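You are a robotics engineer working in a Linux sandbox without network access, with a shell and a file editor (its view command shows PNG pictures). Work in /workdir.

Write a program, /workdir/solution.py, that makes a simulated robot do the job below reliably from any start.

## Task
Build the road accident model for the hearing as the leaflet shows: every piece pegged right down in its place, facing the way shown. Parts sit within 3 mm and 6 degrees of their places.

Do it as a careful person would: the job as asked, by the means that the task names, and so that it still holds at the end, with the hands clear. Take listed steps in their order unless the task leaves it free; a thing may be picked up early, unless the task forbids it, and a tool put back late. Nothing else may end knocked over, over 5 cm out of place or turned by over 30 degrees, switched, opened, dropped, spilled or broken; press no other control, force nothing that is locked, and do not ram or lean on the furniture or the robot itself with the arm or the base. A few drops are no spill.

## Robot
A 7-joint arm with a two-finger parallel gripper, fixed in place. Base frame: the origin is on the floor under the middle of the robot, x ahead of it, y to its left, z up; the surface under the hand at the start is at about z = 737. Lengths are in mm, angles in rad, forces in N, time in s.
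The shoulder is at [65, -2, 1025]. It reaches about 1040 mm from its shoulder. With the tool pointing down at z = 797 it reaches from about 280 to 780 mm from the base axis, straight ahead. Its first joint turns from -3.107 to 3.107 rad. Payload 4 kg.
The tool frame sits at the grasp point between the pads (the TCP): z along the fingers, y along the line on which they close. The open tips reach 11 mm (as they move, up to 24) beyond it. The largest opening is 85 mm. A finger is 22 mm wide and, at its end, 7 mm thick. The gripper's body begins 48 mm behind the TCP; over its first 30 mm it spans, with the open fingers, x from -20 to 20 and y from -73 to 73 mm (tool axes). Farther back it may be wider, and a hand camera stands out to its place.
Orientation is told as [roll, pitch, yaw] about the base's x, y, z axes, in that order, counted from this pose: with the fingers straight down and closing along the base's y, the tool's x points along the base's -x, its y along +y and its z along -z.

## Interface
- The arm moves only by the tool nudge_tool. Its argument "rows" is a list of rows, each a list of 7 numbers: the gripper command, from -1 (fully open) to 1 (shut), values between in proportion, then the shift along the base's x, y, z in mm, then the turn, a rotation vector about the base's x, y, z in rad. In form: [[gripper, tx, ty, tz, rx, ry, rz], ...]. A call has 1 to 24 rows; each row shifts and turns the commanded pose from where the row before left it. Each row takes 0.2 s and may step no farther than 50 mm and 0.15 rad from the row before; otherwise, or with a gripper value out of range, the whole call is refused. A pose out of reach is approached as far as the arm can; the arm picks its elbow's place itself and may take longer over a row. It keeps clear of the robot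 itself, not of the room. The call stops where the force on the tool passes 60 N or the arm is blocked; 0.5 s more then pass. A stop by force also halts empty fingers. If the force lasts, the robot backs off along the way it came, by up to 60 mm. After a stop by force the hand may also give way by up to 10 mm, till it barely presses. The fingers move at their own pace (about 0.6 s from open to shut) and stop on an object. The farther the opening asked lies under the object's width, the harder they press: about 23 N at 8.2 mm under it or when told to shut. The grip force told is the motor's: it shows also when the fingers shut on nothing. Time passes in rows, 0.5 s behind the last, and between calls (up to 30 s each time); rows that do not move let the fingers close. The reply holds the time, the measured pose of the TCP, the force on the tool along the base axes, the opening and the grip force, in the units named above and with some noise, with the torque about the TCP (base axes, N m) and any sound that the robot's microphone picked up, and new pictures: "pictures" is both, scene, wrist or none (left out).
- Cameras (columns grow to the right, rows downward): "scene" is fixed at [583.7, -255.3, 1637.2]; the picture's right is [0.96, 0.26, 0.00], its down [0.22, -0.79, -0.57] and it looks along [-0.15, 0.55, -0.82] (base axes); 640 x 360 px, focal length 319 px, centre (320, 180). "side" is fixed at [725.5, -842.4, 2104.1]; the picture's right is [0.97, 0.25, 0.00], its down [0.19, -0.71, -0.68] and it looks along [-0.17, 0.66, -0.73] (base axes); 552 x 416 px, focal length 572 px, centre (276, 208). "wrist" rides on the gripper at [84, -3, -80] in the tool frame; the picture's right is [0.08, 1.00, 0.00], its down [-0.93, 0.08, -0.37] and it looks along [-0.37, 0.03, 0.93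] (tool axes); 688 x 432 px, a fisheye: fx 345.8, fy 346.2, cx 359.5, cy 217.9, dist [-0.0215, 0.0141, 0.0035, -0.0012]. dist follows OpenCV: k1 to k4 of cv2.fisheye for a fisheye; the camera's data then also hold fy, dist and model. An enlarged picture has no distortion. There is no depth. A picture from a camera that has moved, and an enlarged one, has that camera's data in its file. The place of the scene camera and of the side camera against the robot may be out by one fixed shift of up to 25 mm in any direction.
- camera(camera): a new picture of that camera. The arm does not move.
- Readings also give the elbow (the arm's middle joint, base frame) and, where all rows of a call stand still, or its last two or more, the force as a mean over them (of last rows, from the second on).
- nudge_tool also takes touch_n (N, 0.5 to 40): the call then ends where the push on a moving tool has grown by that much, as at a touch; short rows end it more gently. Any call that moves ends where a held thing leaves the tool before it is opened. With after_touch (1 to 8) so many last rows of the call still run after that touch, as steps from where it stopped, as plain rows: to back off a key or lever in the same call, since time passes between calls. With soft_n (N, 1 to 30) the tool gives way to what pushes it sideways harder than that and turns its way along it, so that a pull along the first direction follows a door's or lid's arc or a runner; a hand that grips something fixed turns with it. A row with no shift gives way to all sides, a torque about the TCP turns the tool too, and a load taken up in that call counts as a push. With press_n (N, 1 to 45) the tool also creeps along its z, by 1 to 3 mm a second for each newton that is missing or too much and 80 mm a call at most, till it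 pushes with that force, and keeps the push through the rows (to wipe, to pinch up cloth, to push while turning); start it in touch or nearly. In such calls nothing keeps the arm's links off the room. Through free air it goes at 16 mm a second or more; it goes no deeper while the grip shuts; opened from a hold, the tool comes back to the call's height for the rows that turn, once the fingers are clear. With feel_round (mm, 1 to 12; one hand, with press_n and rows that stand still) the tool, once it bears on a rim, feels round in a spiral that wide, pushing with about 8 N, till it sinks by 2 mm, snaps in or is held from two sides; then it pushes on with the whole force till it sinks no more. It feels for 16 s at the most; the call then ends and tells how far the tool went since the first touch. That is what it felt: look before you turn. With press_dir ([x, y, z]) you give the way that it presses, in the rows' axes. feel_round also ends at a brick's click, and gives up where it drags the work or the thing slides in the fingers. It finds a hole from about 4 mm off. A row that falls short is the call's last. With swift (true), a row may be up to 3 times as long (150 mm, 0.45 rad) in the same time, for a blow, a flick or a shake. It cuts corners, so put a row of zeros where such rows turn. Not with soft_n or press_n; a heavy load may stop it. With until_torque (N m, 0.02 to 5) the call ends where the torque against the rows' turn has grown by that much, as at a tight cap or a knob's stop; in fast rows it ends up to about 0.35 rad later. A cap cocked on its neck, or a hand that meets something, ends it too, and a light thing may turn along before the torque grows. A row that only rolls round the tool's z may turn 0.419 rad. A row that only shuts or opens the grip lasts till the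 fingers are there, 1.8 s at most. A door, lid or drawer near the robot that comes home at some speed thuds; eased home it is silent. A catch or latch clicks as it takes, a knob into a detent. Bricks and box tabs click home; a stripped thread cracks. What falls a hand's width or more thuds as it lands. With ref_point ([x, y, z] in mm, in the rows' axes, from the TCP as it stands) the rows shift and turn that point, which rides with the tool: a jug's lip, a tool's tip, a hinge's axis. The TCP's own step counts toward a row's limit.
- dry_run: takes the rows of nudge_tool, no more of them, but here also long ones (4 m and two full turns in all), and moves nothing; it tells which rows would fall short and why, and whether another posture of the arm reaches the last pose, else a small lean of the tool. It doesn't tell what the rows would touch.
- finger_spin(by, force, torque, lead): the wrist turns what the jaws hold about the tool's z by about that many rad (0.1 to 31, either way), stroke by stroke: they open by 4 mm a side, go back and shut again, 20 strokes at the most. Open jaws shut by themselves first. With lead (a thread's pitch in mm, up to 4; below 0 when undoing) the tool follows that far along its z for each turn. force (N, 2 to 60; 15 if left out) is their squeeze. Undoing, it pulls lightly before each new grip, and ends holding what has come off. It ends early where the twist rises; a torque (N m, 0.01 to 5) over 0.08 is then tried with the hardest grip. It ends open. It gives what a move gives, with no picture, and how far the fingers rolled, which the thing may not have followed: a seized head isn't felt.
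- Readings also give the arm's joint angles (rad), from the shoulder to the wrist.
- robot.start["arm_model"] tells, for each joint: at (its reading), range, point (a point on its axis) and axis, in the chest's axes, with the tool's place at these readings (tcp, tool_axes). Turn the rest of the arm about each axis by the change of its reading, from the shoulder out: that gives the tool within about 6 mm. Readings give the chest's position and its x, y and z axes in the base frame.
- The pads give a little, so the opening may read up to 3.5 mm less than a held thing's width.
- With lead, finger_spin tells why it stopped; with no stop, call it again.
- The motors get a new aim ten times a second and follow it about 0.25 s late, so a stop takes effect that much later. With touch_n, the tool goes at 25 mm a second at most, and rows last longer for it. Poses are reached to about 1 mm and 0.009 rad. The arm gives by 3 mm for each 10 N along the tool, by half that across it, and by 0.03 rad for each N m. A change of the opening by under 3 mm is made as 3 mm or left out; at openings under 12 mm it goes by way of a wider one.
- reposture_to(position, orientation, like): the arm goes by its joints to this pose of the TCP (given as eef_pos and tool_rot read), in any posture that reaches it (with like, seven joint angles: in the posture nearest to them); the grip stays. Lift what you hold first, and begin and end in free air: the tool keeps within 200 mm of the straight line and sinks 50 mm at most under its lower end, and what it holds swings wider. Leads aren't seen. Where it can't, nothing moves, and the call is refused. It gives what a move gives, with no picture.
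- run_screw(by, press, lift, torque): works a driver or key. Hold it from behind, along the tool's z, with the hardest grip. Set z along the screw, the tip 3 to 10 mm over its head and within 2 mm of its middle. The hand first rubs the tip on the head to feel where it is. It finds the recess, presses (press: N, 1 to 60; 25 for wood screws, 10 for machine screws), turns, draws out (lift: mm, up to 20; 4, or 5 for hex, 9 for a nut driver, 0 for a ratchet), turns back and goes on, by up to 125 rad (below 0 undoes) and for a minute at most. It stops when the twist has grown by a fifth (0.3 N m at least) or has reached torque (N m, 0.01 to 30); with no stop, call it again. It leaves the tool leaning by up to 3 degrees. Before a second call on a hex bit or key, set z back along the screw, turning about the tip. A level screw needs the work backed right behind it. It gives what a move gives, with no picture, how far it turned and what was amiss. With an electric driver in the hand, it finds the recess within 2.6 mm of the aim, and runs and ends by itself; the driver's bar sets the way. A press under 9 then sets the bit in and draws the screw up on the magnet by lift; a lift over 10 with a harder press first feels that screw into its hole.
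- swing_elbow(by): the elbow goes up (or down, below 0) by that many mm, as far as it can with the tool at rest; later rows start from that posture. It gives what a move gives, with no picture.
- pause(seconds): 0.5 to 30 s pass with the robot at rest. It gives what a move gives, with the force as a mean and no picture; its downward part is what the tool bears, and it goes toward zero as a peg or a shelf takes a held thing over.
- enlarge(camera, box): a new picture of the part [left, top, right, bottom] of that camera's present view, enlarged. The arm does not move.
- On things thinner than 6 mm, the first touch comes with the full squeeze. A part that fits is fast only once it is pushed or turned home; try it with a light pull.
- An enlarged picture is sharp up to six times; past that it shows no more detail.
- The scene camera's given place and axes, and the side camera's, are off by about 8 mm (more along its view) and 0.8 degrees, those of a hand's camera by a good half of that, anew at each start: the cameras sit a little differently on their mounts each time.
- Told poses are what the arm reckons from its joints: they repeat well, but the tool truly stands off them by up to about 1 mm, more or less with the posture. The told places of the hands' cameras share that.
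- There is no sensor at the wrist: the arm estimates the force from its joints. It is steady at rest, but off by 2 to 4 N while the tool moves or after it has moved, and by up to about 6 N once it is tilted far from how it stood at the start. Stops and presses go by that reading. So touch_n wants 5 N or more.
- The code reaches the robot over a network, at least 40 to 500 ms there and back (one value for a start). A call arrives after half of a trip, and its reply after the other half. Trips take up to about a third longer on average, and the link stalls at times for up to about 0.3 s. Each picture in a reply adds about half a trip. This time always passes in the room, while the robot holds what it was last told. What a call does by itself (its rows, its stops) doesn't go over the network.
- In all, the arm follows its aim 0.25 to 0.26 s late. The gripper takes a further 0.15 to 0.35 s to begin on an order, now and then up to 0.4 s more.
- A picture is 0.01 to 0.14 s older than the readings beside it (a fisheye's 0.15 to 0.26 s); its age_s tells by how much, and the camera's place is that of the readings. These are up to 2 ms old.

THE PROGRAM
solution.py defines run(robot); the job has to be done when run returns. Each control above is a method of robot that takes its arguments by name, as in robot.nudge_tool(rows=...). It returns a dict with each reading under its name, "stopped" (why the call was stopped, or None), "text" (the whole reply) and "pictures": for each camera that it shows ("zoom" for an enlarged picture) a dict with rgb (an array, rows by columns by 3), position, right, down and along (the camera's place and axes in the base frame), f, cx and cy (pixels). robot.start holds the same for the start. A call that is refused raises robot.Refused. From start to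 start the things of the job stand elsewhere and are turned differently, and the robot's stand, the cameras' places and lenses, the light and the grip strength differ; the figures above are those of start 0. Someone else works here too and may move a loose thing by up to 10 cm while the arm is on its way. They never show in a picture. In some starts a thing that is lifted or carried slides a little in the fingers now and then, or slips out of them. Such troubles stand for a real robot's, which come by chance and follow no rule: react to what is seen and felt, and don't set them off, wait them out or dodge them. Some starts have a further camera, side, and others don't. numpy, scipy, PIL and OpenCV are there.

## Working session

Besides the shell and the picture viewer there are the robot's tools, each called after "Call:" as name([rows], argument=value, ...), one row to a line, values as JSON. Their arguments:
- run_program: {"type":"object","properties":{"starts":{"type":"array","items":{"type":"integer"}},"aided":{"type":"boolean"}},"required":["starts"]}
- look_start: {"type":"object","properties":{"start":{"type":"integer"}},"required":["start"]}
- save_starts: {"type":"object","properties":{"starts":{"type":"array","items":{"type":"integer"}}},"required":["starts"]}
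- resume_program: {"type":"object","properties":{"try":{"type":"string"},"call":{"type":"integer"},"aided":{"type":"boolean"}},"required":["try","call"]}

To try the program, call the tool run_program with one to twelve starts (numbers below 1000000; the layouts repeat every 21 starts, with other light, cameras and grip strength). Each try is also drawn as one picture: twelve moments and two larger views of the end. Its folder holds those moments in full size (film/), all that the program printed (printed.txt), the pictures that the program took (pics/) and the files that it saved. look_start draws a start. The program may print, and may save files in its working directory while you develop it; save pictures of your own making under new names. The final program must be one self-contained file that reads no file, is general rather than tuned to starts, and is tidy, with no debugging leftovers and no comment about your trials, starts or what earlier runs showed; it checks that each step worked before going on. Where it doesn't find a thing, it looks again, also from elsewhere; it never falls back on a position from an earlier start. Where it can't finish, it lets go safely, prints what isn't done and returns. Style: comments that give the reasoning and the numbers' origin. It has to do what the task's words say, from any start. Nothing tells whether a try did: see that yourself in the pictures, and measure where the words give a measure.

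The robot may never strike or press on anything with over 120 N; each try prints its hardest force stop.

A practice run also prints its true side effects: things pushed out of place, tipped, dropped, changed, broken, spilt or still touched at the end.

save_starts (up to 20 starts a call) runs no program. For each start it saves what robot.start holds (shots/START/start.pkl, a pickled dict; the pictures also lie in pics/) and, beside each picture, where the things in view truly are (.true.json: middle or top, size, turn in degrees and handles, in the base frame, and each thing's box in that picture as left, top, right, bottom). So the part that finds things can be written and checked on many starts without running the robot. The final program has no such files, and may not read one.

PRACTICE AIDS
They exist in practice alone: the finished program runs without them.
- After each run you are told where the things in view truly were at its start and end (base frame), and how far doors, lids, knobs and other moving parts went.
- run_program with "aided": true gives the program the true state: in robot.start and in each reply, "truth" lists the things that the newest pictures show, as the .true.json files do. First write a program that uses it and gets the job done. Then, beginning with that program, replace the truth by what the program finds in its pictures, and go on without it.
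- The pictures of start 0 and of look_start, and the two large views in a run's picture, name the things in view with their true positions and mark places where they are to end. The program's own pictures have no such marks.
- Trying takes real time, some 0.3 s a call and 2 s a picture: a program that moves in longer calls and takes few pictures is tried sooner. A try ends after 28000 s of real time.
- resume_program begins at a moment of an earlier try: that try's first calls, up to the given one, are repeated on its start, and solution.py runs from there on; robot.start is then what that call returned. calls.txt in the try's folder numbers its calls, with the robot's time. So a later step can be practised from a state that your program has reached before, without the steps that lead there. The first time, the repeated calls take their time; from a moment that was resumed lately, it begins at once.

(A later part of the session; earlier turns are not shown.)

```bash
cd /workdir && ls && wc -l src/*.py && cat build.sh && ls runs 2>/dev/null | tail -20
```

```text
b1.py
b2.py
build.sh
cat.py
chk.py
col.py
cs.py
data.pkl
dim.py
dim2.py
dv.py
ed.py
fit_car.pkl
fit_hedge.pkl
fit_house.pkl
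fit_lamp.pkl
fit_light.pkl
fit_shelter.pkl
fit_shop.pkl
fit_tree.pkl
fit_van.pkl
gt.pkl
leafall.py
lib.py
m.png
m2.png
m_011_start19.png
m_011_start2.png
m_011_start6.png
m_011_start9.png
mc.txt
mkdata.py
mon.txt
mont.py
old
p.py
pics
pm.py
rp.py
rp.txt
runs
sh.py
shots
sol012.py
solution.py
src
start0
t1.py
t10.py
t11.py
t12.py
t13.py
t14.py
t15.py
t16.py
t17.py
t18.py
t19.py
t2.py
t20.py
t21.py
t22.py
t3.py
t4.py
t5.py
t6.py
t7.py
t8.py
t9.py
tr.py
tt.py
tv.py
   110 src/10_geom.py
   162 src/20_arm.py
   158 src/30_view.py
    78 src/40_board.py
    94 src/50_solids.py
   169 src/55_kit.py
   267 src/60_see.py
   320 src/70_work.py
   285 src/80_plan.py
   214 src/90_job.py
    64 src/dev0.py
    64 src/dev1.py
    20 src/dev2.py
    17 src/dev3.py
    10 src/dev4.py
    20 src/rec.py
    21 src/stress.py
    59 src/trace.py
  2132 total
#!/bin/sh
# build.sh [extra dev files]
cat src/[0-9]*.py > lib.py; cat lib.py "$@" > solution.py
009_start7
009_start8
009_start9
010_start14
011_start19
011_start2
011_start6
011_start9
012_start100
012_start101
012_start102
012_start103
012_start104
012_start105
013_start105
014_start0
015_start106
015_start107
015_start108
015_start109
```

```bash
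cd /workdir && cat src/10_geom.py src/20_arm.py
```

```text
import collections
import functools
import itertools
import operator

import cv2
import numpy as np
from scipy.optimize import least_squares
from scipy.spatial import ConvexHull
from scipy.spatial.transform import Rotation

# ---------------------------------------------------------------- geometry
# A pose is a 4 x 4 matrix; lengths are in mm and angles in rad.

UP = np.array([0.0, 0.0, 1.0])
DEG = np.pi / 180
inv = np.linalg.inv
norm = np.linalg.norm
first = operator.itemgetter(0)


class Trouble(Exception):
    """A step did not work; the text says which."""


class Stuck(Trouble):
    """Trying the same again would be of no use."""


def frame(rotation=None, position=(0, 0, 0)):
    pose = np.eye(4)
    if rotation is not None:
        pose[:3, :3] = rotation
    pose[:3, 3] = position
    return pose


def turn(vector):
    return cv2.Rodrigues(np.asarray(vector, float))[0]


def turn_of(pose):
    return Rotation.from_matrix(pose[:3, :3]).as_rotvec()


def flat(x, y, z=0.0, yaw=0.0):
    return frame(turn(UP * yaw), (x, y, z))


def yaw_of(poses):
    """The turn about z that is left when any lean is taken out."""
    return np.arctan2(poses[..., 1, 0] - poses[..., 0, 1], poses[..., 0, 0] + poses[..., 1, 1])


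def shifted(pose, by):
    return frame(pose[:3, :3], pose[:3, 3] + by)


def nudged(pose, step):
    """The pose shifted by step[:3] and turned by step[3:], in its own axes."""
    return pose @ frame(turn(step[3:]), step[:3])


def carry(pose, points):
    return np.asarray(points, float) @ pose[:3, :3].T + pose[:3, 3]


def carry_each(poses, points):
    poses = np.float32(poses)
    return np.float32(points) @ poses[:, :3, :3].transpose(0, 2, 1) + poses[:, None, :3, 3]


def alike(poses, other):
    """Whether poses lie within 20 mm and 15 degrees of another."""
    trace = np.sum(poses[..., :3, :3] * other[:3, :3], (-1, -2))
    return (norm(poses[..., :3, 3] - other[:3, 3], axis=-1) < 20) & (trace > 1 + 2 * np.cos(15 * DEG))


def dot(a, b):
    return np.sum(a * b, -1)


def on_level(points, z=0.0):
    points = np.asarray(points, float)
    return np.concatenate([points, np.full(points.shape[:-1] + (1,), z)], -1)


def unit(vectors):
    return vectors / (norm(vectors, axis=-1, keepdims=True) + 1e-12)


def wrap(angle):
    return (angle + np.pi) % (2 * np.pi) - np.pi


def swing(start, end):
    """Rotation vector of the shortest turn from one direction to another."""
    axis = np.cross(start, end)
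    return unit(axis) * np.arctan2(norm(axis), start @ end)


def circle(count):
    angles = np.arange(count) * 2 * np.pi / count
    return np.c_[np.cos(angles), np.sin(angles)]


def corners(low, high):
    return np.array(list(itertools.product(*zip(low, high))), float)


# ---------------------------------------------------------------- the arm

FINGERS_DOWN = np.diag([-1.0, 1.0, -1.0])
FULL_OPENING = 85.0
TABLE_LEVEL = 737.0  # from the task, good to 10 mm; the true level is measured
CLEAR_LEVEL = TABLE_LEVEL + 175  # with the TCP here, the fingers pass over a street lamp on its board


def tool_axes(heading, lean=(0, 0, 0)):
    """Fingers down, turned to a heading, then leant by a rotation vector."""
    return turn(lean) @ turn(UP * heading) @ FINGERS_DOWN


def backed_off(poses, distance=40.0):
    return poses @ frame(None, -UP * distance)


def heading_of(poses):
    return yaw_of(poses[..., :3, :3] @ FINGERS_DOWN)


class Arm:
    """Moves the tool and knows which poses are comfortable to reach."""

    def __init__(self, robot):
        self.robot = robot
        self.reading = robot.start
        self.opening_asked = FULL_OPENING
        model = robot.start["arm_model"]
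        joints = np.array(model["point"])
        chest = frame(np.array(robot.start["chest axes"]).T, robot.start["chest position"])
        self.shoulder = carry(chest, [*joints[0, :2], joints[1, 2]])
        self.upper_arm = norm(joints[3] - joints[1])
        self.forearm = norm(joints[5] - joints[3])
        self.hand_length = norm(np.array(model["tcp"]) - joints[5])

    @property
    def pose(self):
        axes = Rotation.from_euler("xyz", self.reading["tool_rot"]).as_matrix()
        return frame(axes @ FINGERS_DOWN, self.reading["eef_pos"])

    @property
    def force(self):
        return np.array(self.reading["contact_force"], float)

    @property
    def opening(self):
        return self.reading["opening"]

    def wrist(self, poses):
        return poses[..., :3, 3] - self.hand_length * poses[..., :3, 2]

    def bearing(self, points):
        return np.arctan2(points[..., 1] - self.shoulder[1], points[..., 0] - self.shoulder[0])

    def roll(self, poses):
        """The hand's turn against the arm's plane; the last joint's stops lie near +-pi."""
        return wrap(heading_of(poses) - self.bearing(self.wrist(poses)) + np.pi)

    def strain(self, poses):
        """0 for an easy pose, rising towards the joints' limits, infinite beyond them."""
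        wrist = self.wrist(poses) - self.shoulder
        span = norm(wrist, axis=-1)
        slack = self.upper_arm + self.forearm - span
        # With the elbow up, the forearm dips below the shoulder-wrist line by the law of cosines.
        cosine = (span ** 2 + self.forearm ** 2 - self.upper_arm ** 2) / (2 * span * self.forearm)
        slope = (np.arcsin(wrist[..., 2] / span) - np.arccos(np.clip(cosine, -1, 1)))[..., None]
        outward, hand = unit(wrist * [1, 1, 0]), poses[..., :3, 2]
        bend = np.arccos(np.clip(dot(outward * np.cos(slope) + UP * np.sin(slope), hand), -1, 1))
        droop = dot(outward * np.sin(slope) - UP * np.cos(slope), hand)
        # Each term reaches 1 a little short of a limit: elbow straight, elbow folded, the wrist's stop at 2.04,
        # wrist straight (it would flip over there), and the last joint's stop at 3.05.
        near = np.array([(36 - slack) / 30, (320 - span) / 50, (bend - 1.75) / 0.2, (0.35 - droop) / 0.2,
                         (abs(self.roll(poses)) - 2.4) / 0.5])
        return np.where(near.max(0) < 1, np.sum(np.maximum(near, 0) ** 2, 0), np.inf)

    def raised(self, pose, level):
        """The pose lifted to a level, drawn in and set more upright as far as the reach demands."""
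        place = np.r_[pose[:2, 3], max(level, pose[2, 3])]
        inward = unit((self.shoulder - self.wrist(pose)) * [1, 1, 0])
        options = np.array([frame(tool_axes(heading_of(pose), share * swing(-UP, pose[:3, 2])), place + inward * draw)
                            for share in (1, 0.7, 0.3, 0) for draw in range(0, 90, 6)])
        return options[np.isfinite(self.strain(options)).argmax()]

    def send(self, steps, **options):
        """Runs rows of shift and turn; tells why they were stopped, if they were."""
        grip = float(np.clip(1 - 2 * self.opening_asked / FULL_OPENING, -1, 1))
        rows = [[grip] + [float(value) for value in step] for step in steps]
        for begin in range(0, len(rows), 24):
            self.reading = self.robot.nudge_tool(rows=rows[begin:begin + 24], **options)
            if self.reading["stopped"]:
                break
        return self.reading["stopped"]

    def way(self, start, goal, pace):
        """Poses a row apart on a straight way, whose turn goes round the side that the last joint allows."""
        ends = np.array([start, goal])
        lean, end_lean = (swing(-UP, pose[:3, 2]) for pose in ends)
        spin = (np.diff(self.roll(ends)) + wrap(np.diff(self.bearing(self.wrist(ends)))))[0]
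        # The arm aims at whole millimetres, so shifts by whole millimetres end nearest to the goal.
        shift = np.round(goal[:3, 3] - start[:3, 3])
        # Turns slow down with the pace; 40 mm and 0.14 rad lie just inside a row's limits.
        angle = abs(spin) + norm(end_lean - lean)
        count = int(max(norm(shift) / pace, angle / min(0.14, 0.02 + pace / 250))) + 1
        return np.array([frame(tool_axes(heading_of(start) + spin * t, lean + (end_lean - lean) * t),
                               start[:3, 3] + shift * t) for t in np.linspace(0, 1, count + 1)])

    def move(self, goal, pace=40.0, rest=0, **options):
        """Goes towards a pose at `pace` mm a row, then stands still for `rest` rows."""
        way = self.way(self.pose, goal, pace)
        steps = [np.r_[(after - before)[:3, 3], turn_of(after @ inv(before))] for before, after in zip(way, way[1:])]
        return self.send(steps + [np.zeros(6)] * rest, **options)

    def go(self, goal, pace=40.0, rest=0, **options):
        """A move through free air, which has to arrive."""
        for _ in range(3):
            stopped = self.move(goal, pace, rest, **options)
            miss = inv(goal) @ self.pose
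            if stopped:
                raise Trouble(stopped)
            if norm(miss[:3, 3]) < 4 and norm(turn_of(miss)) < 0.03:
                return
        raise Trouble("the arm fell short of its goal")

    def creep(self, goal):
        """A slow move near things, which any touch ends; 15 N is well above the force reading's error."""
        self.go(goal, pace=20, rest=1, touch_n=15)

    def rise(self, level):
        if self.pose[2, 3] < level - 4:
            self.go(self.raised(self.pose, level), pace=25)

    def travel(self, goal, pace=40.0):
        """A long move high above the table; two still rows let the arm's lag and a picture's age pass.

        The arm picks its elbow's place itself and may let it sink, so a low elbow is raised afterwards."""
        self.go(goal, pace, rest=2)
        if self.reading["elbow"][2] < self.shoulder[2] + 80 and abs(self.reading["joint angles"][2]) > 0.5:
            self.reading = self.robot.swing_elbow(by=300)
            self.go(goal, pace, rest=2)

    def untangle(self):
        """Brings the arm back to the posture that `strain` assumes, if its wrist has flipped over."""
        joints = self.reading["joint angles"]
        if abs(joints[4]) > 2.2 or joints[5] < 0:
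            # The tool strays by up to 200 mm on such a move, so it is made high up and near the robot.
            bearing = float(self.bearing(self.pose[:3, 3]))
            place = carry(flat(*self.shoulder, bearing), (430, 0, 30))
            self.move(frame(tool_axes(heading_of(self.pose)), place), pace=25)
            try:
                self.reading = self.robot.reposture_to(
                    position=place.tolist(), orientation=[0, 0, wrap(bearing - np.pi)],
                    like=[bearing, 0.3, 0, 1.5, 0, 1.3, 0])
            except self.robot.Refused as refusal:
                raise Trouble(str(refusal)) from refusal

    def grip(self, opening):
        """Five rows cover the gripper's delay and, with the call's end, its stroke."""
        self.opening_asked = min(opening, FULL_OPENING)
        self.send([np.zeros(6)] * 5)
```

```bash
cd /workdir && cat src/30_view.py src/40_board.py
```

```text
# ---------------------------------------------------------------- pictures


def shade_of(rgb):
    """Logarithms make an edge's strength independent of the light; the offset damps grain in the dark."""
    return np.log(np.float32(rgb) + 25)


def tones_of(shade):
    """A colour's place on the colour wheel (grey in the middle, pure colours at radius 1) and its brightness."""
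    wheel = np.exp(shade - shade.max(-1, keepdims=True)) @ np.float32(circle(3))
    return np.concatenate([wheel, shade.mean(-1, keepdims=True)], -1)


class View:
    """One picture with its camera's pose and lens."""

    def __init__(self, picture, correction=None):
        self.rgb = np.asarray(picture["rgb"], np.float32)
        axes = np.array([picture[key] for key in ("right", "down", "along")], float).T
        self.told = frame(Rotation.from_matrix(axes).as_matrix(), picture["position"])
        self.pose = self.told if correction is None else self.told @ correction
        self.focal = np.array([picture["f"], picture.get("fy", picture["f"])], float)
        # The told centre counts from a pixel's corner, array indices from its middle.
        self.centre = np.array([picture["cx"], picture["cy"]], float) - 0.5
        self.fisheye = np.asarray(picture["dist"], float) if picture.get("model") == "fisheye" else None
        self.size = np.array(self.rgb.shape[1::-1])
        # Until the colours are balanced on the board, the picture's bright part counts as white.
        self.gain = np.float32(190 / np.maximum(np.percentile(self.rgb[::4, ::4], 90, (0, 1)), 10))
        self.tool = None
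        self.opening = FULL_OPENING
        self.explained = np.zeros(self.rgb.shape[:2], np.uint8)

    @property
    def eye(self):
        return self.pose[:3, 3]

    def lens(self, local):
        if self.fisheye is None:
            return self.centre + self.focal * local[..., :2] / np.maximum(local[..., 2:], 1e-3)
        off_axis = norm(local[..., :2], axis=-1, keepdims=True) + 1e-9
        angle = np.arctan2(off_axis, local[..., 2:])
        bent = angle * np.polyval([*self.fisheye[::-1], 1], np.minimum(angle, 1.3) ** 2)
        return self.centre + self.focal * local[..., :2] * bent / off_axis

    def project(self, points):
        return self.lens((points - self.eye) @ self.pose[:3, :3])

    def covers(self, pixels, margin=0):
        return np.all((pixels >= margin) & (pixels <= self.size - 1 - margin), -1)

    def sample(self, pixels, image=None):
        """Colours at a two-dimensional array of pixel places."""
        image = self.rgb if image is None else image
        return cv2.remap(image, pixels.astype(np.float32), None, cv2.INTER_LINEAR, borderMode=cv2.BORDER_REPLICATE)

    def scale(self, point):
        """Pixels for each mm at a point."""
        return self.focal[0] / norm(point - self.eye)

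    def ignore_edges_of(self, thing):
        """Keeps a known thing's edges from passing for those of another."""
        shape = thing.shape
        marks = shape.outline(carry(inv(thing.pose), self.eye))
        reach = (shape.tangents * shape.lengths[:, None] / 2)[marks]
        ends = self.project(carry(thing.pose, np.stack([shape.marks[marks] - reach, shape.marks[marks] + reach], 1)))
        cv2.polylines(self.explained, np.int32(ends[self.covers(ends).all(1)].round()), False, 1, 5)

    def shade(self):
        return cv2.GaussianBlur(shade_of(self.rgb * self.gain), (0, 0), 0.9)

    def tones(self):
        return tones_of(self.shade)

    def edge_distances(self):
        """For each of eight directions: how many pixels it is to the nearest edge that runs that way."""
        slopes = np.array([cv2.Sobel(self.shade, cv2.CV_32F, *way) / 8 for way in ((1, 0), (0, 1))])
        steepest = norm(slopes, axis=0).argmax(-1)[None, ..., None]
        right, down = np.take_along_axis(slopes, steepest, -1)[..., 0]
        edges = cv2.Canny(np.int16(1e4 * right), np.int16(1e4 * down), 120, 240, L2gradient=True) > 0
        edges &= self.explained == 0
        runs = np.arctan2(down, right) * 8 / np.pi + 4
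        return np.float16([cv2.distanceTransform(np.uint8(~edges | (abs((runs - k + 4) % 8 - 4) > 0.95)),
                                                 cv2.DIST_L2, 3).clip(0, 200) for k in range(8)])


class HandCamera:
    """Takes pictures from the wrist, with the mounting error taken out once it is known."""

    def __init__(self, robot, arm):
        self.robot, self.arm = robot, arm
        self.wide = View(robot.start["pictures"]["wrist"])
        self.mounts = [inv(arm.pose) @ self.wide.told]
        self.correction = np.eye(4)
        self.gain = None
        self.lowest = CLEAR_LEVEL

    @property
    def told_mount(self):
        """The tool's angles are told more coarsely than the camera's, hence the mean over pictures."""
        mean = np.mean(self.mounts, 0)
        return frame(Rotation.from_matrix(mean[:3, :3]).as_matrix(), mean[:3, 3])

    @property
    def mount(self):
        return self.told_mount @ self.correction

    def develop(self, picture):
        view = View(picture, self.correction)
        self.mounts.append(inv(self.arm.pose) @ view.told)
        view.tool = view.told @ inv(self.told_mount)
        view.opening = self.arm.opening
        if self.gain is not None:
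            view.gain = self.gain
        return view

    def close_up(self, points):
        """An enlarged, undistorted picture round these points; beyond six times nothing is gained."""
        pixels = self.wide.lens(carry(inv(self.arm.pose @ self.mount), points))
        pixels = np.clip(pixels, 0, self.wide.size)
        low, high = pixels.min(0), pixels.max(0)
        half = np.minimum(np.maximum((high - low) / 2, self.wide.size[0] / 12), self.wide.size / 2)
        middle = np.clip((low + high) / 2, half, self.wide.size - half)
        box = [int(round(value)) for value in (*(middle - half), *(middle + half))]
        return self.develop(self.robot.enlarge(camera="wrist", box=box)["pictures"]["zoom"])

    def pose_to_see(self, point, distance, roll, slant):
        """A comfortable pose that looks at a point from one side, as nearly `slant` off the vertical as it can.

        The point comes a little above the picture's middle, since the fingers fill its lower part."""
        mount = self.mount
        sight = mount[:3, :3] @ unit(np.array([0, -0.12, 1]))
        heading = self.arm.bearing(point) - np.pi + roll
        options = []
        for pitch, side in itertools.product(np.arange(-0.6, 0.9, 0.1), (0, -0.25, 0.25, -0.5, 0.5)):
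            axes = tool_axes(heading) @ turn([side, pitch - slant - np.arcsin(sight[0]), 0])
            pose = frame(axes, point - axes @ (distance * sight + mount[:3, 3]))
            pose[2, 3] = max(pose[2, 3], self.lowest)
            options.append((self.arm.strain(pose) + 4 * np.hypot(pitch, side), pose))
        cost, pose = min(options, key=first)
        return pose if cost < np.inf else None

    def look_at(self, points, distance, rolls=(-2.2, 0, 2.2), slant=0.5):
        """Pictures of these points from as many of the given sides as the arm reaches."""
        self.arm.rise(self.lowest)
        views = []
        for roll in sorted(rolls, reverse=bool(self.arm.roll(self.arm.pose) > 0)):
            pose = self.pose_to_see(points.mean(0), distance, roll, slant)
            if pose is not None:
                self.arm.untangle()
                self.arm.travel(pose)
                views.append(self.close_up(points))
        return views


# ---------------------------------------------------------------- the junction board
# Board axes as in the leaflet's view from above: x to the right, y up the page,
# the origin in the middle of the top face. The holes were measured from close pictures.

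BOARD_HALF = np.array([190.0, 135.0])
PEG_BOARD_HALF = np.array([85.0, 150.0])
BOARD_THICKNESS = 18.0
PEG_LENGTH = 10.0
PEG_PAIR = np.array([[-20.0, 0, 0], [20.0, 0, 0]])
ONE_PEG = np.zeros((1, 3))

# The leaflet's steps 2 to 7 in their order: the piece, the middle of its pegs and its facing in degrees.
LEAFLET = [
    ("blue car", 24, 36, -72), ("red car", -15, -44, 10),
    ("yellow car", 135, 12, 180), ("van", -130, 16, 180),
    ("hedge", -76, 100, 90), ("shop", 146, 105, 0), ("house", -145, 102, 0),
    ("traffic light", -52, 55, 0), ("traffic light", 83, 55, 0),
    ("street lamp", -54, -92, 180), ("bus shelter", -135, -114, 180),
    ("tree", 108, -114, 0), ("tree", 168, -114, 0),
]
SINGLE_PEGGED = ("traffic light", "street lamp", "tree")
# Pairs of holes that the leaflet leaves empty.
SPARE_PLACES = [(135, -46, 0), (-130, -46, 0), (-17, 104, 90)]
HOLES = np.vstack(
    [carry(flat(x, y, 0, facing * DEG), ONE_PEG if name in SINGLE_PEGGED else PEG_PAIR)
     for name, x, y, facing in LEAFLET + [("", *place) for place in SPARE_PLACES]])


def centre_hole(view, grey, plane, place):
    """Fits a circle to the step from a hole's black (3.1 mm in radius) to its pale rim."""
    rays, radii = circle(32), np.arange(1.0, 5.3, 0.1)
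    design = np.c_[rays, np.ones(32)]
    each = np.arange(32)
    for _ in range(3):
        pixels = view.project(carry(plane, on_level(place + rays[:, None] * radii[:, None])))
        if not view.covers(pixels).all():
            return None
        profile = view.sample(pixels, grey)
        dark, pale = np.median(profile[:, 0]), np.median(profile.max(1))
        level = (dark + pale) / 2
        after = np.maximum((profile > level).argmax(1), 1)
        low, high = profile[each, after - 1], profile[each, after]
        rim = radii[after - 1] + 0.1 * np.clip((level - low) / (high - low + 1e-6), 0, 1)
        fit = np.linalg.lstsq(design, rim, rcond=None)[0]
        place = place + fit[:2]
    is_hole = np.std(design @ fit - rim) < 0.2 and 2.3 < fit[2] < 3.9 and pale > 1.5 * dark + 10
    return place if is_hole else None


def sight_holes(view, board):
    """The picture, the numbers of the holes that it shows, and their pixels."""
    grey = view.rgb.mean(-1)
    found = [centre_hole(view, grey, board, hole[:2]) for hole in HOLES]
    numbers = [number for number, place in enumerate(found) if place is not None]
    return view, numbers, view.project(carry(board, on_level(np.reshape([found[k] for k in numbers], (-1, 2)))))


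def solve_mount(sightings, board):
    """The hand camera's mounting error and the board's pose that explain all sightings of the holes."""
    def misfit(values):
        correction, pose = nudged(np.eye(4), values[:6]), nudged(board, values[6:])
        gaps = [(view.lens(carry(inv(view.told @ correction) @ pose, HOLES[numbers])) - pixels).ravel()
                / view.scale(board[:3, 3]) for view, numbers, pixels in sightings]
        # Holes count to 0.5 mm (the arm's own error); the mount is told to about 5 mm and 0.5 degrees.
        return np.r_[np.concatenate(gaps) / 0.5, values[:3] / 5, values[3:6] / 0.01, values[9:11] / 0.001]

    result = least_squares(misfit, np.zeros(12), x_scale=np.tile([1, 1, 1, 0.003, 0.003, 0.003], 2))
    return nudged(np.eye(4), result.x[:6]), nudged(board, result.x[6:]), 0.5 * np.std(result.fun[:-8])


def white_balance(views, board):
    """Gains that make the main road mid grey."""
    road = carry(board, [(x, y, 0) for x in range(-180, 181, 10) for y in (-65, -25, -5, 35)])
    pixels = [view.project(road[None]) for view in views]
    colours = [view.sample(places)[view.covers(places)] for view, places in zip(views, pixels)]
    return np.float32(128 / np.median(np.vstack(colours), 0))
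```

```bash
cd /workdir && cat src/50_solids.py src/55_kit.py
```

```text
# ---------------------------------------------------------------- solid models


class Solid:
    """A convex part: its faces as planes, and its edges with the two faces that meet there."""

    def __init__(self, points, colour=None, smooth=False):
        hull = ConvexHull(points)
        self.colour = colour
        self.points = hull.points[hull.vertices]
        self.volume = hull.volume
        self.planes = hull.equations[np.unique(hull.equations.round(4) + 0.0, axis=0, return_index=True)[1]]
        face, side = np.nonzero(hull.neighbors > np.arange(len(hull.neighbors))[:, None])
        normals = np.stack([hull.equations[face, :3], hull.equations[hull.neighbors[face, side], :3]], 1)
        ends = hull.points[np.stack([hull.simplices[face, (side + k) % 3] for k in (1, 2)], 1)]
        flatness = dot(normals[:, 0], normals[:, 1])
        real = flatness < 0.9999
        self.edges, self.edge_normals = ends[real], normals[real]
        # Faces that meet at over 40 degrees make a true edge; flatter ones only model a curve.
        self.sharp = (flatness[real] < np.cos(40 * DEG)) & (not smooth)


def block(x, y, z, colour=None, radius=0.0):
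    """A box over these ranges (one number stands for +- that), with its edges rounded."""
    low, high = np.array([sorted((-span, span) if np.isscalar(span) else span) for span in (x, y, z)]).T
    if not radius:
        return Solid(corners(low, high), colour)
    # A ball of 26 points, widened by 4 % so that its flats and its corners err alike.
    ball = 1.04 * radius * unit(np.array([way for way in itertools.product((-1, 0, 1), repeat=3) if any(way)]))
    points = (corners(low + radius, high - radius)[:, None] + ball).reshape(-1, 3)
    return Solid(np.clip(points, low, high), colour, smooth=True)


def turned(profile, colour=None, sides=16, smooth=False):
    """A body round the z axis from (radius, z) pairs."""
    return Solid(np.vstack([on_level(radius * circle(sides), z) for radius, z in profile]), colour, smooth)


def prism(outline, y, colour):
    """An outline in x and z, drawn out over a range of y."""
    return Solid([(x, side, z) for x, z in outline for side in y], colour)


class Shape:
    """A thing made of convex parts, in its own axes."""

    def __init__(self, parts, spacing=2.0):
        self.parts = parts
        self.colours = [part.colour for part in parts]
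        self.planes = np.vstack([part.planes for part in parts]).astype(np.float32)
        self.firsts = np.cumsum([0] + [len(part.planes) for part in parts[:-1]])
        points = np.vstack([part.points for part in parts])
        self.hull = points[ConvexHull(points).vertices]
        self.box = corners(points.min(0), points.max(0))
        self.middle = self.box.mean(0)
        self.radius = norm(points - self.middle, axis=1).max()
        # Marks are spread along all edges; each stands for a length of its edge.
        edges = np.vstack([part.edges for part in parts])
        lengths = norm(edges[:, 1] - edges[:, 0], axis=1)
        counts = np.ceil(lengths / spacing).astype(int)
        which = np.repeat(np.arange(len(edges)), counts)
        along = np.concatenate([(np.arange(count) + 0.5) / count for count in counts])[:, None]
        self.marks = edges[which, 0] * (1 - along) + edges[which, 1] * along
        self.tangents = unit(edges[which, 1] - edges[which, 0])
        self.lengths = (lengths / counts)[which]
        self.normals = np.vstack([part.edge_normals for part in parts])[which]
        self.sharp = np.concatenate([part.sharp for part in parts])[which]
        self.aspects = {}

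    def hit(self, eye, rays, grown=0.0):
        """How far each ray from the eye goes to the shape (infinite for a miss), and which part it meets."""
        slope = self.planes[:, :3] @ np.float32(rays.T)
        slope[slope == 0] = 1e-9
        reach = np.float32(grown - self.planes[:, :3] @ eye - self.planes[:, 3])[:, None] / slope
        enter = np.maximum.reduceat(np.where(slope < 0, reach, -np.inf), self.firsts)
        leave = np.minimum.reduceat(np.where(slope > 0, reach, np.inf), self.firsts)
        enter[(enter > leave) | (enter < 0)] = np.inf
        return enter.min(0), enter.argmin(0)

    def hides(self, eye, points, grown=0.0):
        return self.hit(eye, unit(points - eye), grown)[0] < norm(points - eye, axis=1)

    def gap(self, points):
        """A lower bound on each point's distance from the shape; below 0 inside it."""
        beyond = self.planes[:, :3] @ np.float32(points.T) + self.planes[:, 3:]
        return np.maximum.reduceat(beyond, self.firsts).min(0)

    def outline(self, eye):
        """The numbers of the marks that lie on edges seen from the eye."""
        facing = np.einsum("nkd,nd->nk", self.normals, eye - self.marks) > 0
        marks = np.nonzero((facing[:, 0] != facing[:, 1]) | (self.sharp & facing[:, 0]))[0]
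        return marks[~self.hides(eye, self.marks[marks], -0.05)]


# ---------------------------------------------------------------- the kit's pieces
# A piece's origin lies between its pegs, on the face of the board that it stands on.
# Vehicles head along +x; doors, awning, open side, signal lamps and lamp arm face -y.
# The sizes come from fitting these models to close pictures taken from all sides.

SIDES = (-1, 1)
ACROSS_X, ACROSS_Y, ACROSS_Z = np.eye(3)


class Kind:
    """A sort of piece: its model and the ways to grip it.

    A grip is (closing direction, middle between the pads, width, reluctance to use it).
    `twins` are the turns about z after which the piece looks the same."""

    def __init__(self, parts, pegs, grips, twins=(0.0,)):
        peg = turned([(1.2, -PEG_LENGTH), (2.9, -7.5), (2.9, 3.0 if len(pegs) == 2 else 1.0)], sides=10)
        self.shape = Shape(parts + [Solid(peg.points + place, "wood", smooth=True) for place in pegs])
        self.pegs, self.grips, self.twins, self.round = pegs, grips, twins, len(twins) > 2
        self.weight_at = np.average([part.points.mean(0) for part in parts], 0, [part.volume for part in parts])
        self.rests = self.find_rests()

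    def lying(self, axes):
        """The pose with these axes that touches the plane z = 0 and has the centre of weight over the origin."""
        return frame(axes, -np.r_[axes[:2] @ self.weight_at, np.min(self.shape.hull @ axes[2])])

    def find_rests(self):
        """The poses in which the piece can lie on the plane z = 0: hull faces under its centre of weight."""
        planes = Solid(self.shape.hull).planes
        heights = -(planes[:, :3] @ self.weight_at + planes[:, 3])
        rests = []
        for k in np.argsort(heights):
            down = planes[k, :3]
            under = np.all(planes[:, :3] @ (self.weight_at + heights[k] * down) + planes[:, 3] < 0.01)
            known = any(-down @ turn(UP * twin) @ rest[2, :3] > np.cos(20 * DEG)
                        for rest in rests for twin in self.twins)
            if under and not known and down[2] > -0.99:
                rests.append(self.lying(Rotation.align_vectors([-UP], [down])[0].as_matrix()))
        return rests


def vehicle(paint, length, width, waist, cabin, glass, axle):
    """Half length and width, the body's height, side outlines of cabin and glazing, and half the wheelbase."""
    roof = cabin[-1][1]
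    parts = [block(length, width, (3, waist), paint, 3), prism(cabin, (1.5 - width, width - 1.5), paint),
             prism(glass, (1.25 - width, width - 1.25), "glass")]
    for end, side in itertools.product(SIDES, SIDES):
        parts.append(prism(6.3 * circle(14) + [end * axle, 6.7], (side * (width - 4), side * (width + 0.2)), "black"))
        parts.append(block((end * (length - 1), end * (length + 1.5)), (side * (width - 9), side * (width - 3)),
                           (waist - 7.2, waist - 3.4), "white" if end > 0 else "red"))
    grips = [(ACROSS_Y, (x, 0, waist / 2 + 2), 2 * width, abs(x) / 8) for x in (0, -24, 24)]
    return Kind(parts, PEG_PAIR, grips + [(ACROSS_Z, (-1, 0, (roof + 3) / 2), roof - 3, 1)])


def car(paint):
    return vehicle(paint, 42, 17, 17.2, [(-38.6, 17), (17.8, 17), (5.4, 29), (-31, 29)],
                   [(-39, 19.4), (16.6, 19.4), (7.3, 27.3), (-32.6, 27.3)], 26.1)


def van():
    return vehicle("white", 49, 19, 21.8, [(-48, 21.3), (38.8, 21.3), (26.5, 43), (-48, 43)],
                   [(12.4, 25.6), (36.8, 25.6), (29.1, 39), (12.4, 39)], 30.4)


def hedge():
    grips = [(ACROSS_Y, (0, 0, 20), 16, 0), (ACROSS_X, (0, 0, 22), 60, 0.3), (ACROSS_Z, (0, 0, 18), 36, 1)]
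    return Kind([block(30, 8, (0, 36), "hedge", 4)], PEG_PAIR, grips, (0.0, np.pi))


def shop():
    front = (-22.4, -21)
    parts = [block(37.9, 21.9, (0, 51.8), "brick"), block(35.3, 19.3, (51, 52.5), "slate"),
             block(36, (-29, -21.8), (38.9, 42.5), "yellow"),
             block((-32.4, 12), front, (9.3, 35.5), "glass"), block((17.8, 33.2), front, (0, 34), "cream")]
    grips = [(ACROSS_X, (0, 0, 36), 76, 0), (ACROSS_X, (0, 0, 26), 76, 0.3),
             (ACROSS_Y, (0, -3.5, 41), 51, 2), (ACROSS_Z, (0, 0, 26), 52, 2)]
    return Kind(parts, PEG_PAIR, grips + [(ACROSS_Y, (22 * end, 0, 18), 44, 3) for end in SIDES])


def house():
    front = (-23.3, -22)
    roof = Solid([(37 * end, y, z) for end in SIDES for y, z in ((-24.8, 45.9), (24.8, 45.9), (0, 66))], "tile")
    parts = [block(35, 22.8, (0, 46.4), "cream"), roof, block(8, front, (0, 37.6), "hedge")]
    parts += [block((14 * side, 29 * side), front, (18.3, 37.6), "glass") for side in SIDES]
    grips = [(ACROSS_X, (0, 0, 51), 74, 0), (ACROSS_Y, (0, 0, 46), 49.6, 2.5), (ACROSS_X, (0, 0, 22), 70, 2)]
    return Kind(parts, PEG_PAIR, grips + [(ACROSS_Y, (20 * end, 0, 20), 46.6, 3) for end in SIDES])


def bus_shelter():
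    parts = [block(31.9, 12.7, (0, 4), "steel"), block(31.9, (9.9, 12.7), (4, 43.3), "steel"),
             block(32.9, 13.9, (43.3, 47), "slate"), block(24, (2.5, 9.9), (4, 13), "bench")]
    parts += [block((29.2 * end, 31.9 * end), (-12.7, 12.7), (4, 43.3), "steel") for end in SIDES]
    grips = [(ACROSS_X, (0, 0, 44), 66, 0), (ACROSS_Y, (0, 0, 45), 28, 1.5),
             (ACROSS_X, (0, 0, 20), 64, 2), (ACROSS_Z, (0, 0, 23.5), 47, 2)]
    return Kind(parts, PEG_PAIR, grips)


def round_grips(z, width, reluctance, count):
    return [(way, (0, 0, z), width, reluctance) for way in on_level(circle(2 * count)[:count])]


def traffic_light():
    parts = [turned([(7.9, 0), (7.9, 4)], "black", 20), turned([(2.5, 3), (2.5, 44)], "steel", 12),
             block(7, 6, (43, 75), "black", 1.5)]
    parts += [prism(4.2 * circle(12) + [0, z], (-7, -5), colour)
              for z, colour in ((49.6, "green"), (59.1, "yellow"), (68.6, "red"))]
    grips = [(ACROSS_X, (0, 0, 60), 14, 0), (ACROSS_Y, (0, -0.3, 60), 12.6, 0.5)]
    return Kind(parts, ONE_PEG, grips + round_grips(28, 5, 4, 2) + round_grips(2, 15.8, 5, 2))


def street_lamp():
    parts = [turned([(8, 0), (8, 3)], "zinc", 20), turned([(6, 2), (6, 26.6), (2.8, 30)], "zinc", smooth=True),
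             turned([(2.8, 27), (2.6, 97)], "zinc", 12), block(6, (-26, 3), (96, 105), "zinc", 2)]
    grips = [(ACROSS_X, (0, -5, 101), 12, 0), (ACROSS_Y, (0, -11.5, 101), 29, 1.5)]
    return Kind(parts, ONE_PEG, grips + round_grips(60, 5.4, 3, 4) + round_grips(16, 12, 4, 4))


def tree():
    parts = [turned([(7.9, 0), (7.9, 2.2)], "bark", 20), turned([(4.5, 1), (3.9, 37)], "bark", 12),
             turned([(7, 35), (20, 46), (20, 66), (7.6, 82)], "leaf", 24, smooth=True)]
    return Kind(parts, ONE_PEG, round_grips(56, 40, 0, 12) + round_grips(19, 8.4, 4, 6), tuple(np.arange(0, 360, 30) * DEG))


def make_kit():
    return {"blue car": car("blue"), "red car": car("red"), "yellow car": car("yellow"), "van": van(),
            "hedge": hedge(), "shop": shop(), "house": house(), "traffic light": traffic_light(),
            "street lamp": street_lamp(), "bus shelter": bus_shelter(), "tree": tree()}


def junction_shape():
    """The board with the edges of its print (kerbs, lawns and holes) as very thin plates."""
    parts = [block(*BOARD_HALF, (-BOARD_THICKNESS, -0.2), "road")]
    for x, y in itertools.product(SIDES, SIDES):
        for setback, level, colour in ((0, -0.1, "kerb"), (22.4, 0, "lawn")):
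            parts.append(block((15 + x * (54.8 + setback), x * BOARD_HALF[0]),
                               (-15 + y * (59.7 + setback), y * BOARD_HALF[1]), (-1, level), colour))
    disc = turned([(3.15, -1), (3.15, 0.1)], sides=12).points
    return Shape(parts + [Solid(disc + hole, "black") for hole in HOLES], spacing=4.0)


def peg_board_shape():
    return Shape([block(*PEG_BOARD_HALF, (-BOARD_THICKNESS, 0), "plank")], spacing=4.0)


# ---------------------------------------------------------------- the hand's shape


def tip_reach(opening):
    """The fingers swing on links 57.5 mm long: their tips lie 11 mm beyond the TCP when open, 24 when shut."""
    return np.sqrt(57.5 ** 2 - (opening / 2 - 5.7) ** 2) - 33.0


@functools.lru_cache(maxsize=None)
def gripper_shape(opening, camera=None):
    """Fingers, links and palm in the tool's axes; given the camera's place, also that and the wrist."""
    half, tip = opening / 2, tip_reach(opening)
    finger = [(half, tip), (half + 7.5, tip), (half + 14.5, tip - 7), (half + 15.5, tip - 38), (half, tip - 38)]
    links = [(half + 1, tip - 40), (half + 15, tip - 36), (half + 31, tip - 47), (63, -60), (69, -92), (7, -80)]
    parts = [Solid([(x * end, y * side, z) for y, z in outline for end in SIDES])
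             for outline, x in ((finger, 11), (links, 20)) for side in SIDES]
    # The palm, the gripper's body, and the box on its side away from the camera.
    parts += [block(20, 44, (-100, -52)), block(38, 40, (-150, -96)), block((-55, -30), 36, (-122, -79))]
    if camera is not None:
        x, y, z = camera
        parts += [turned([(50, -360), (50, -140)], sides=8), block((0, 82), 52, (-180, -135)),
                  block((36, x + 20), (y - 20, y + 20), (z - 40, z + 8))]
    return Shape(parts, spacing=10.0)
```

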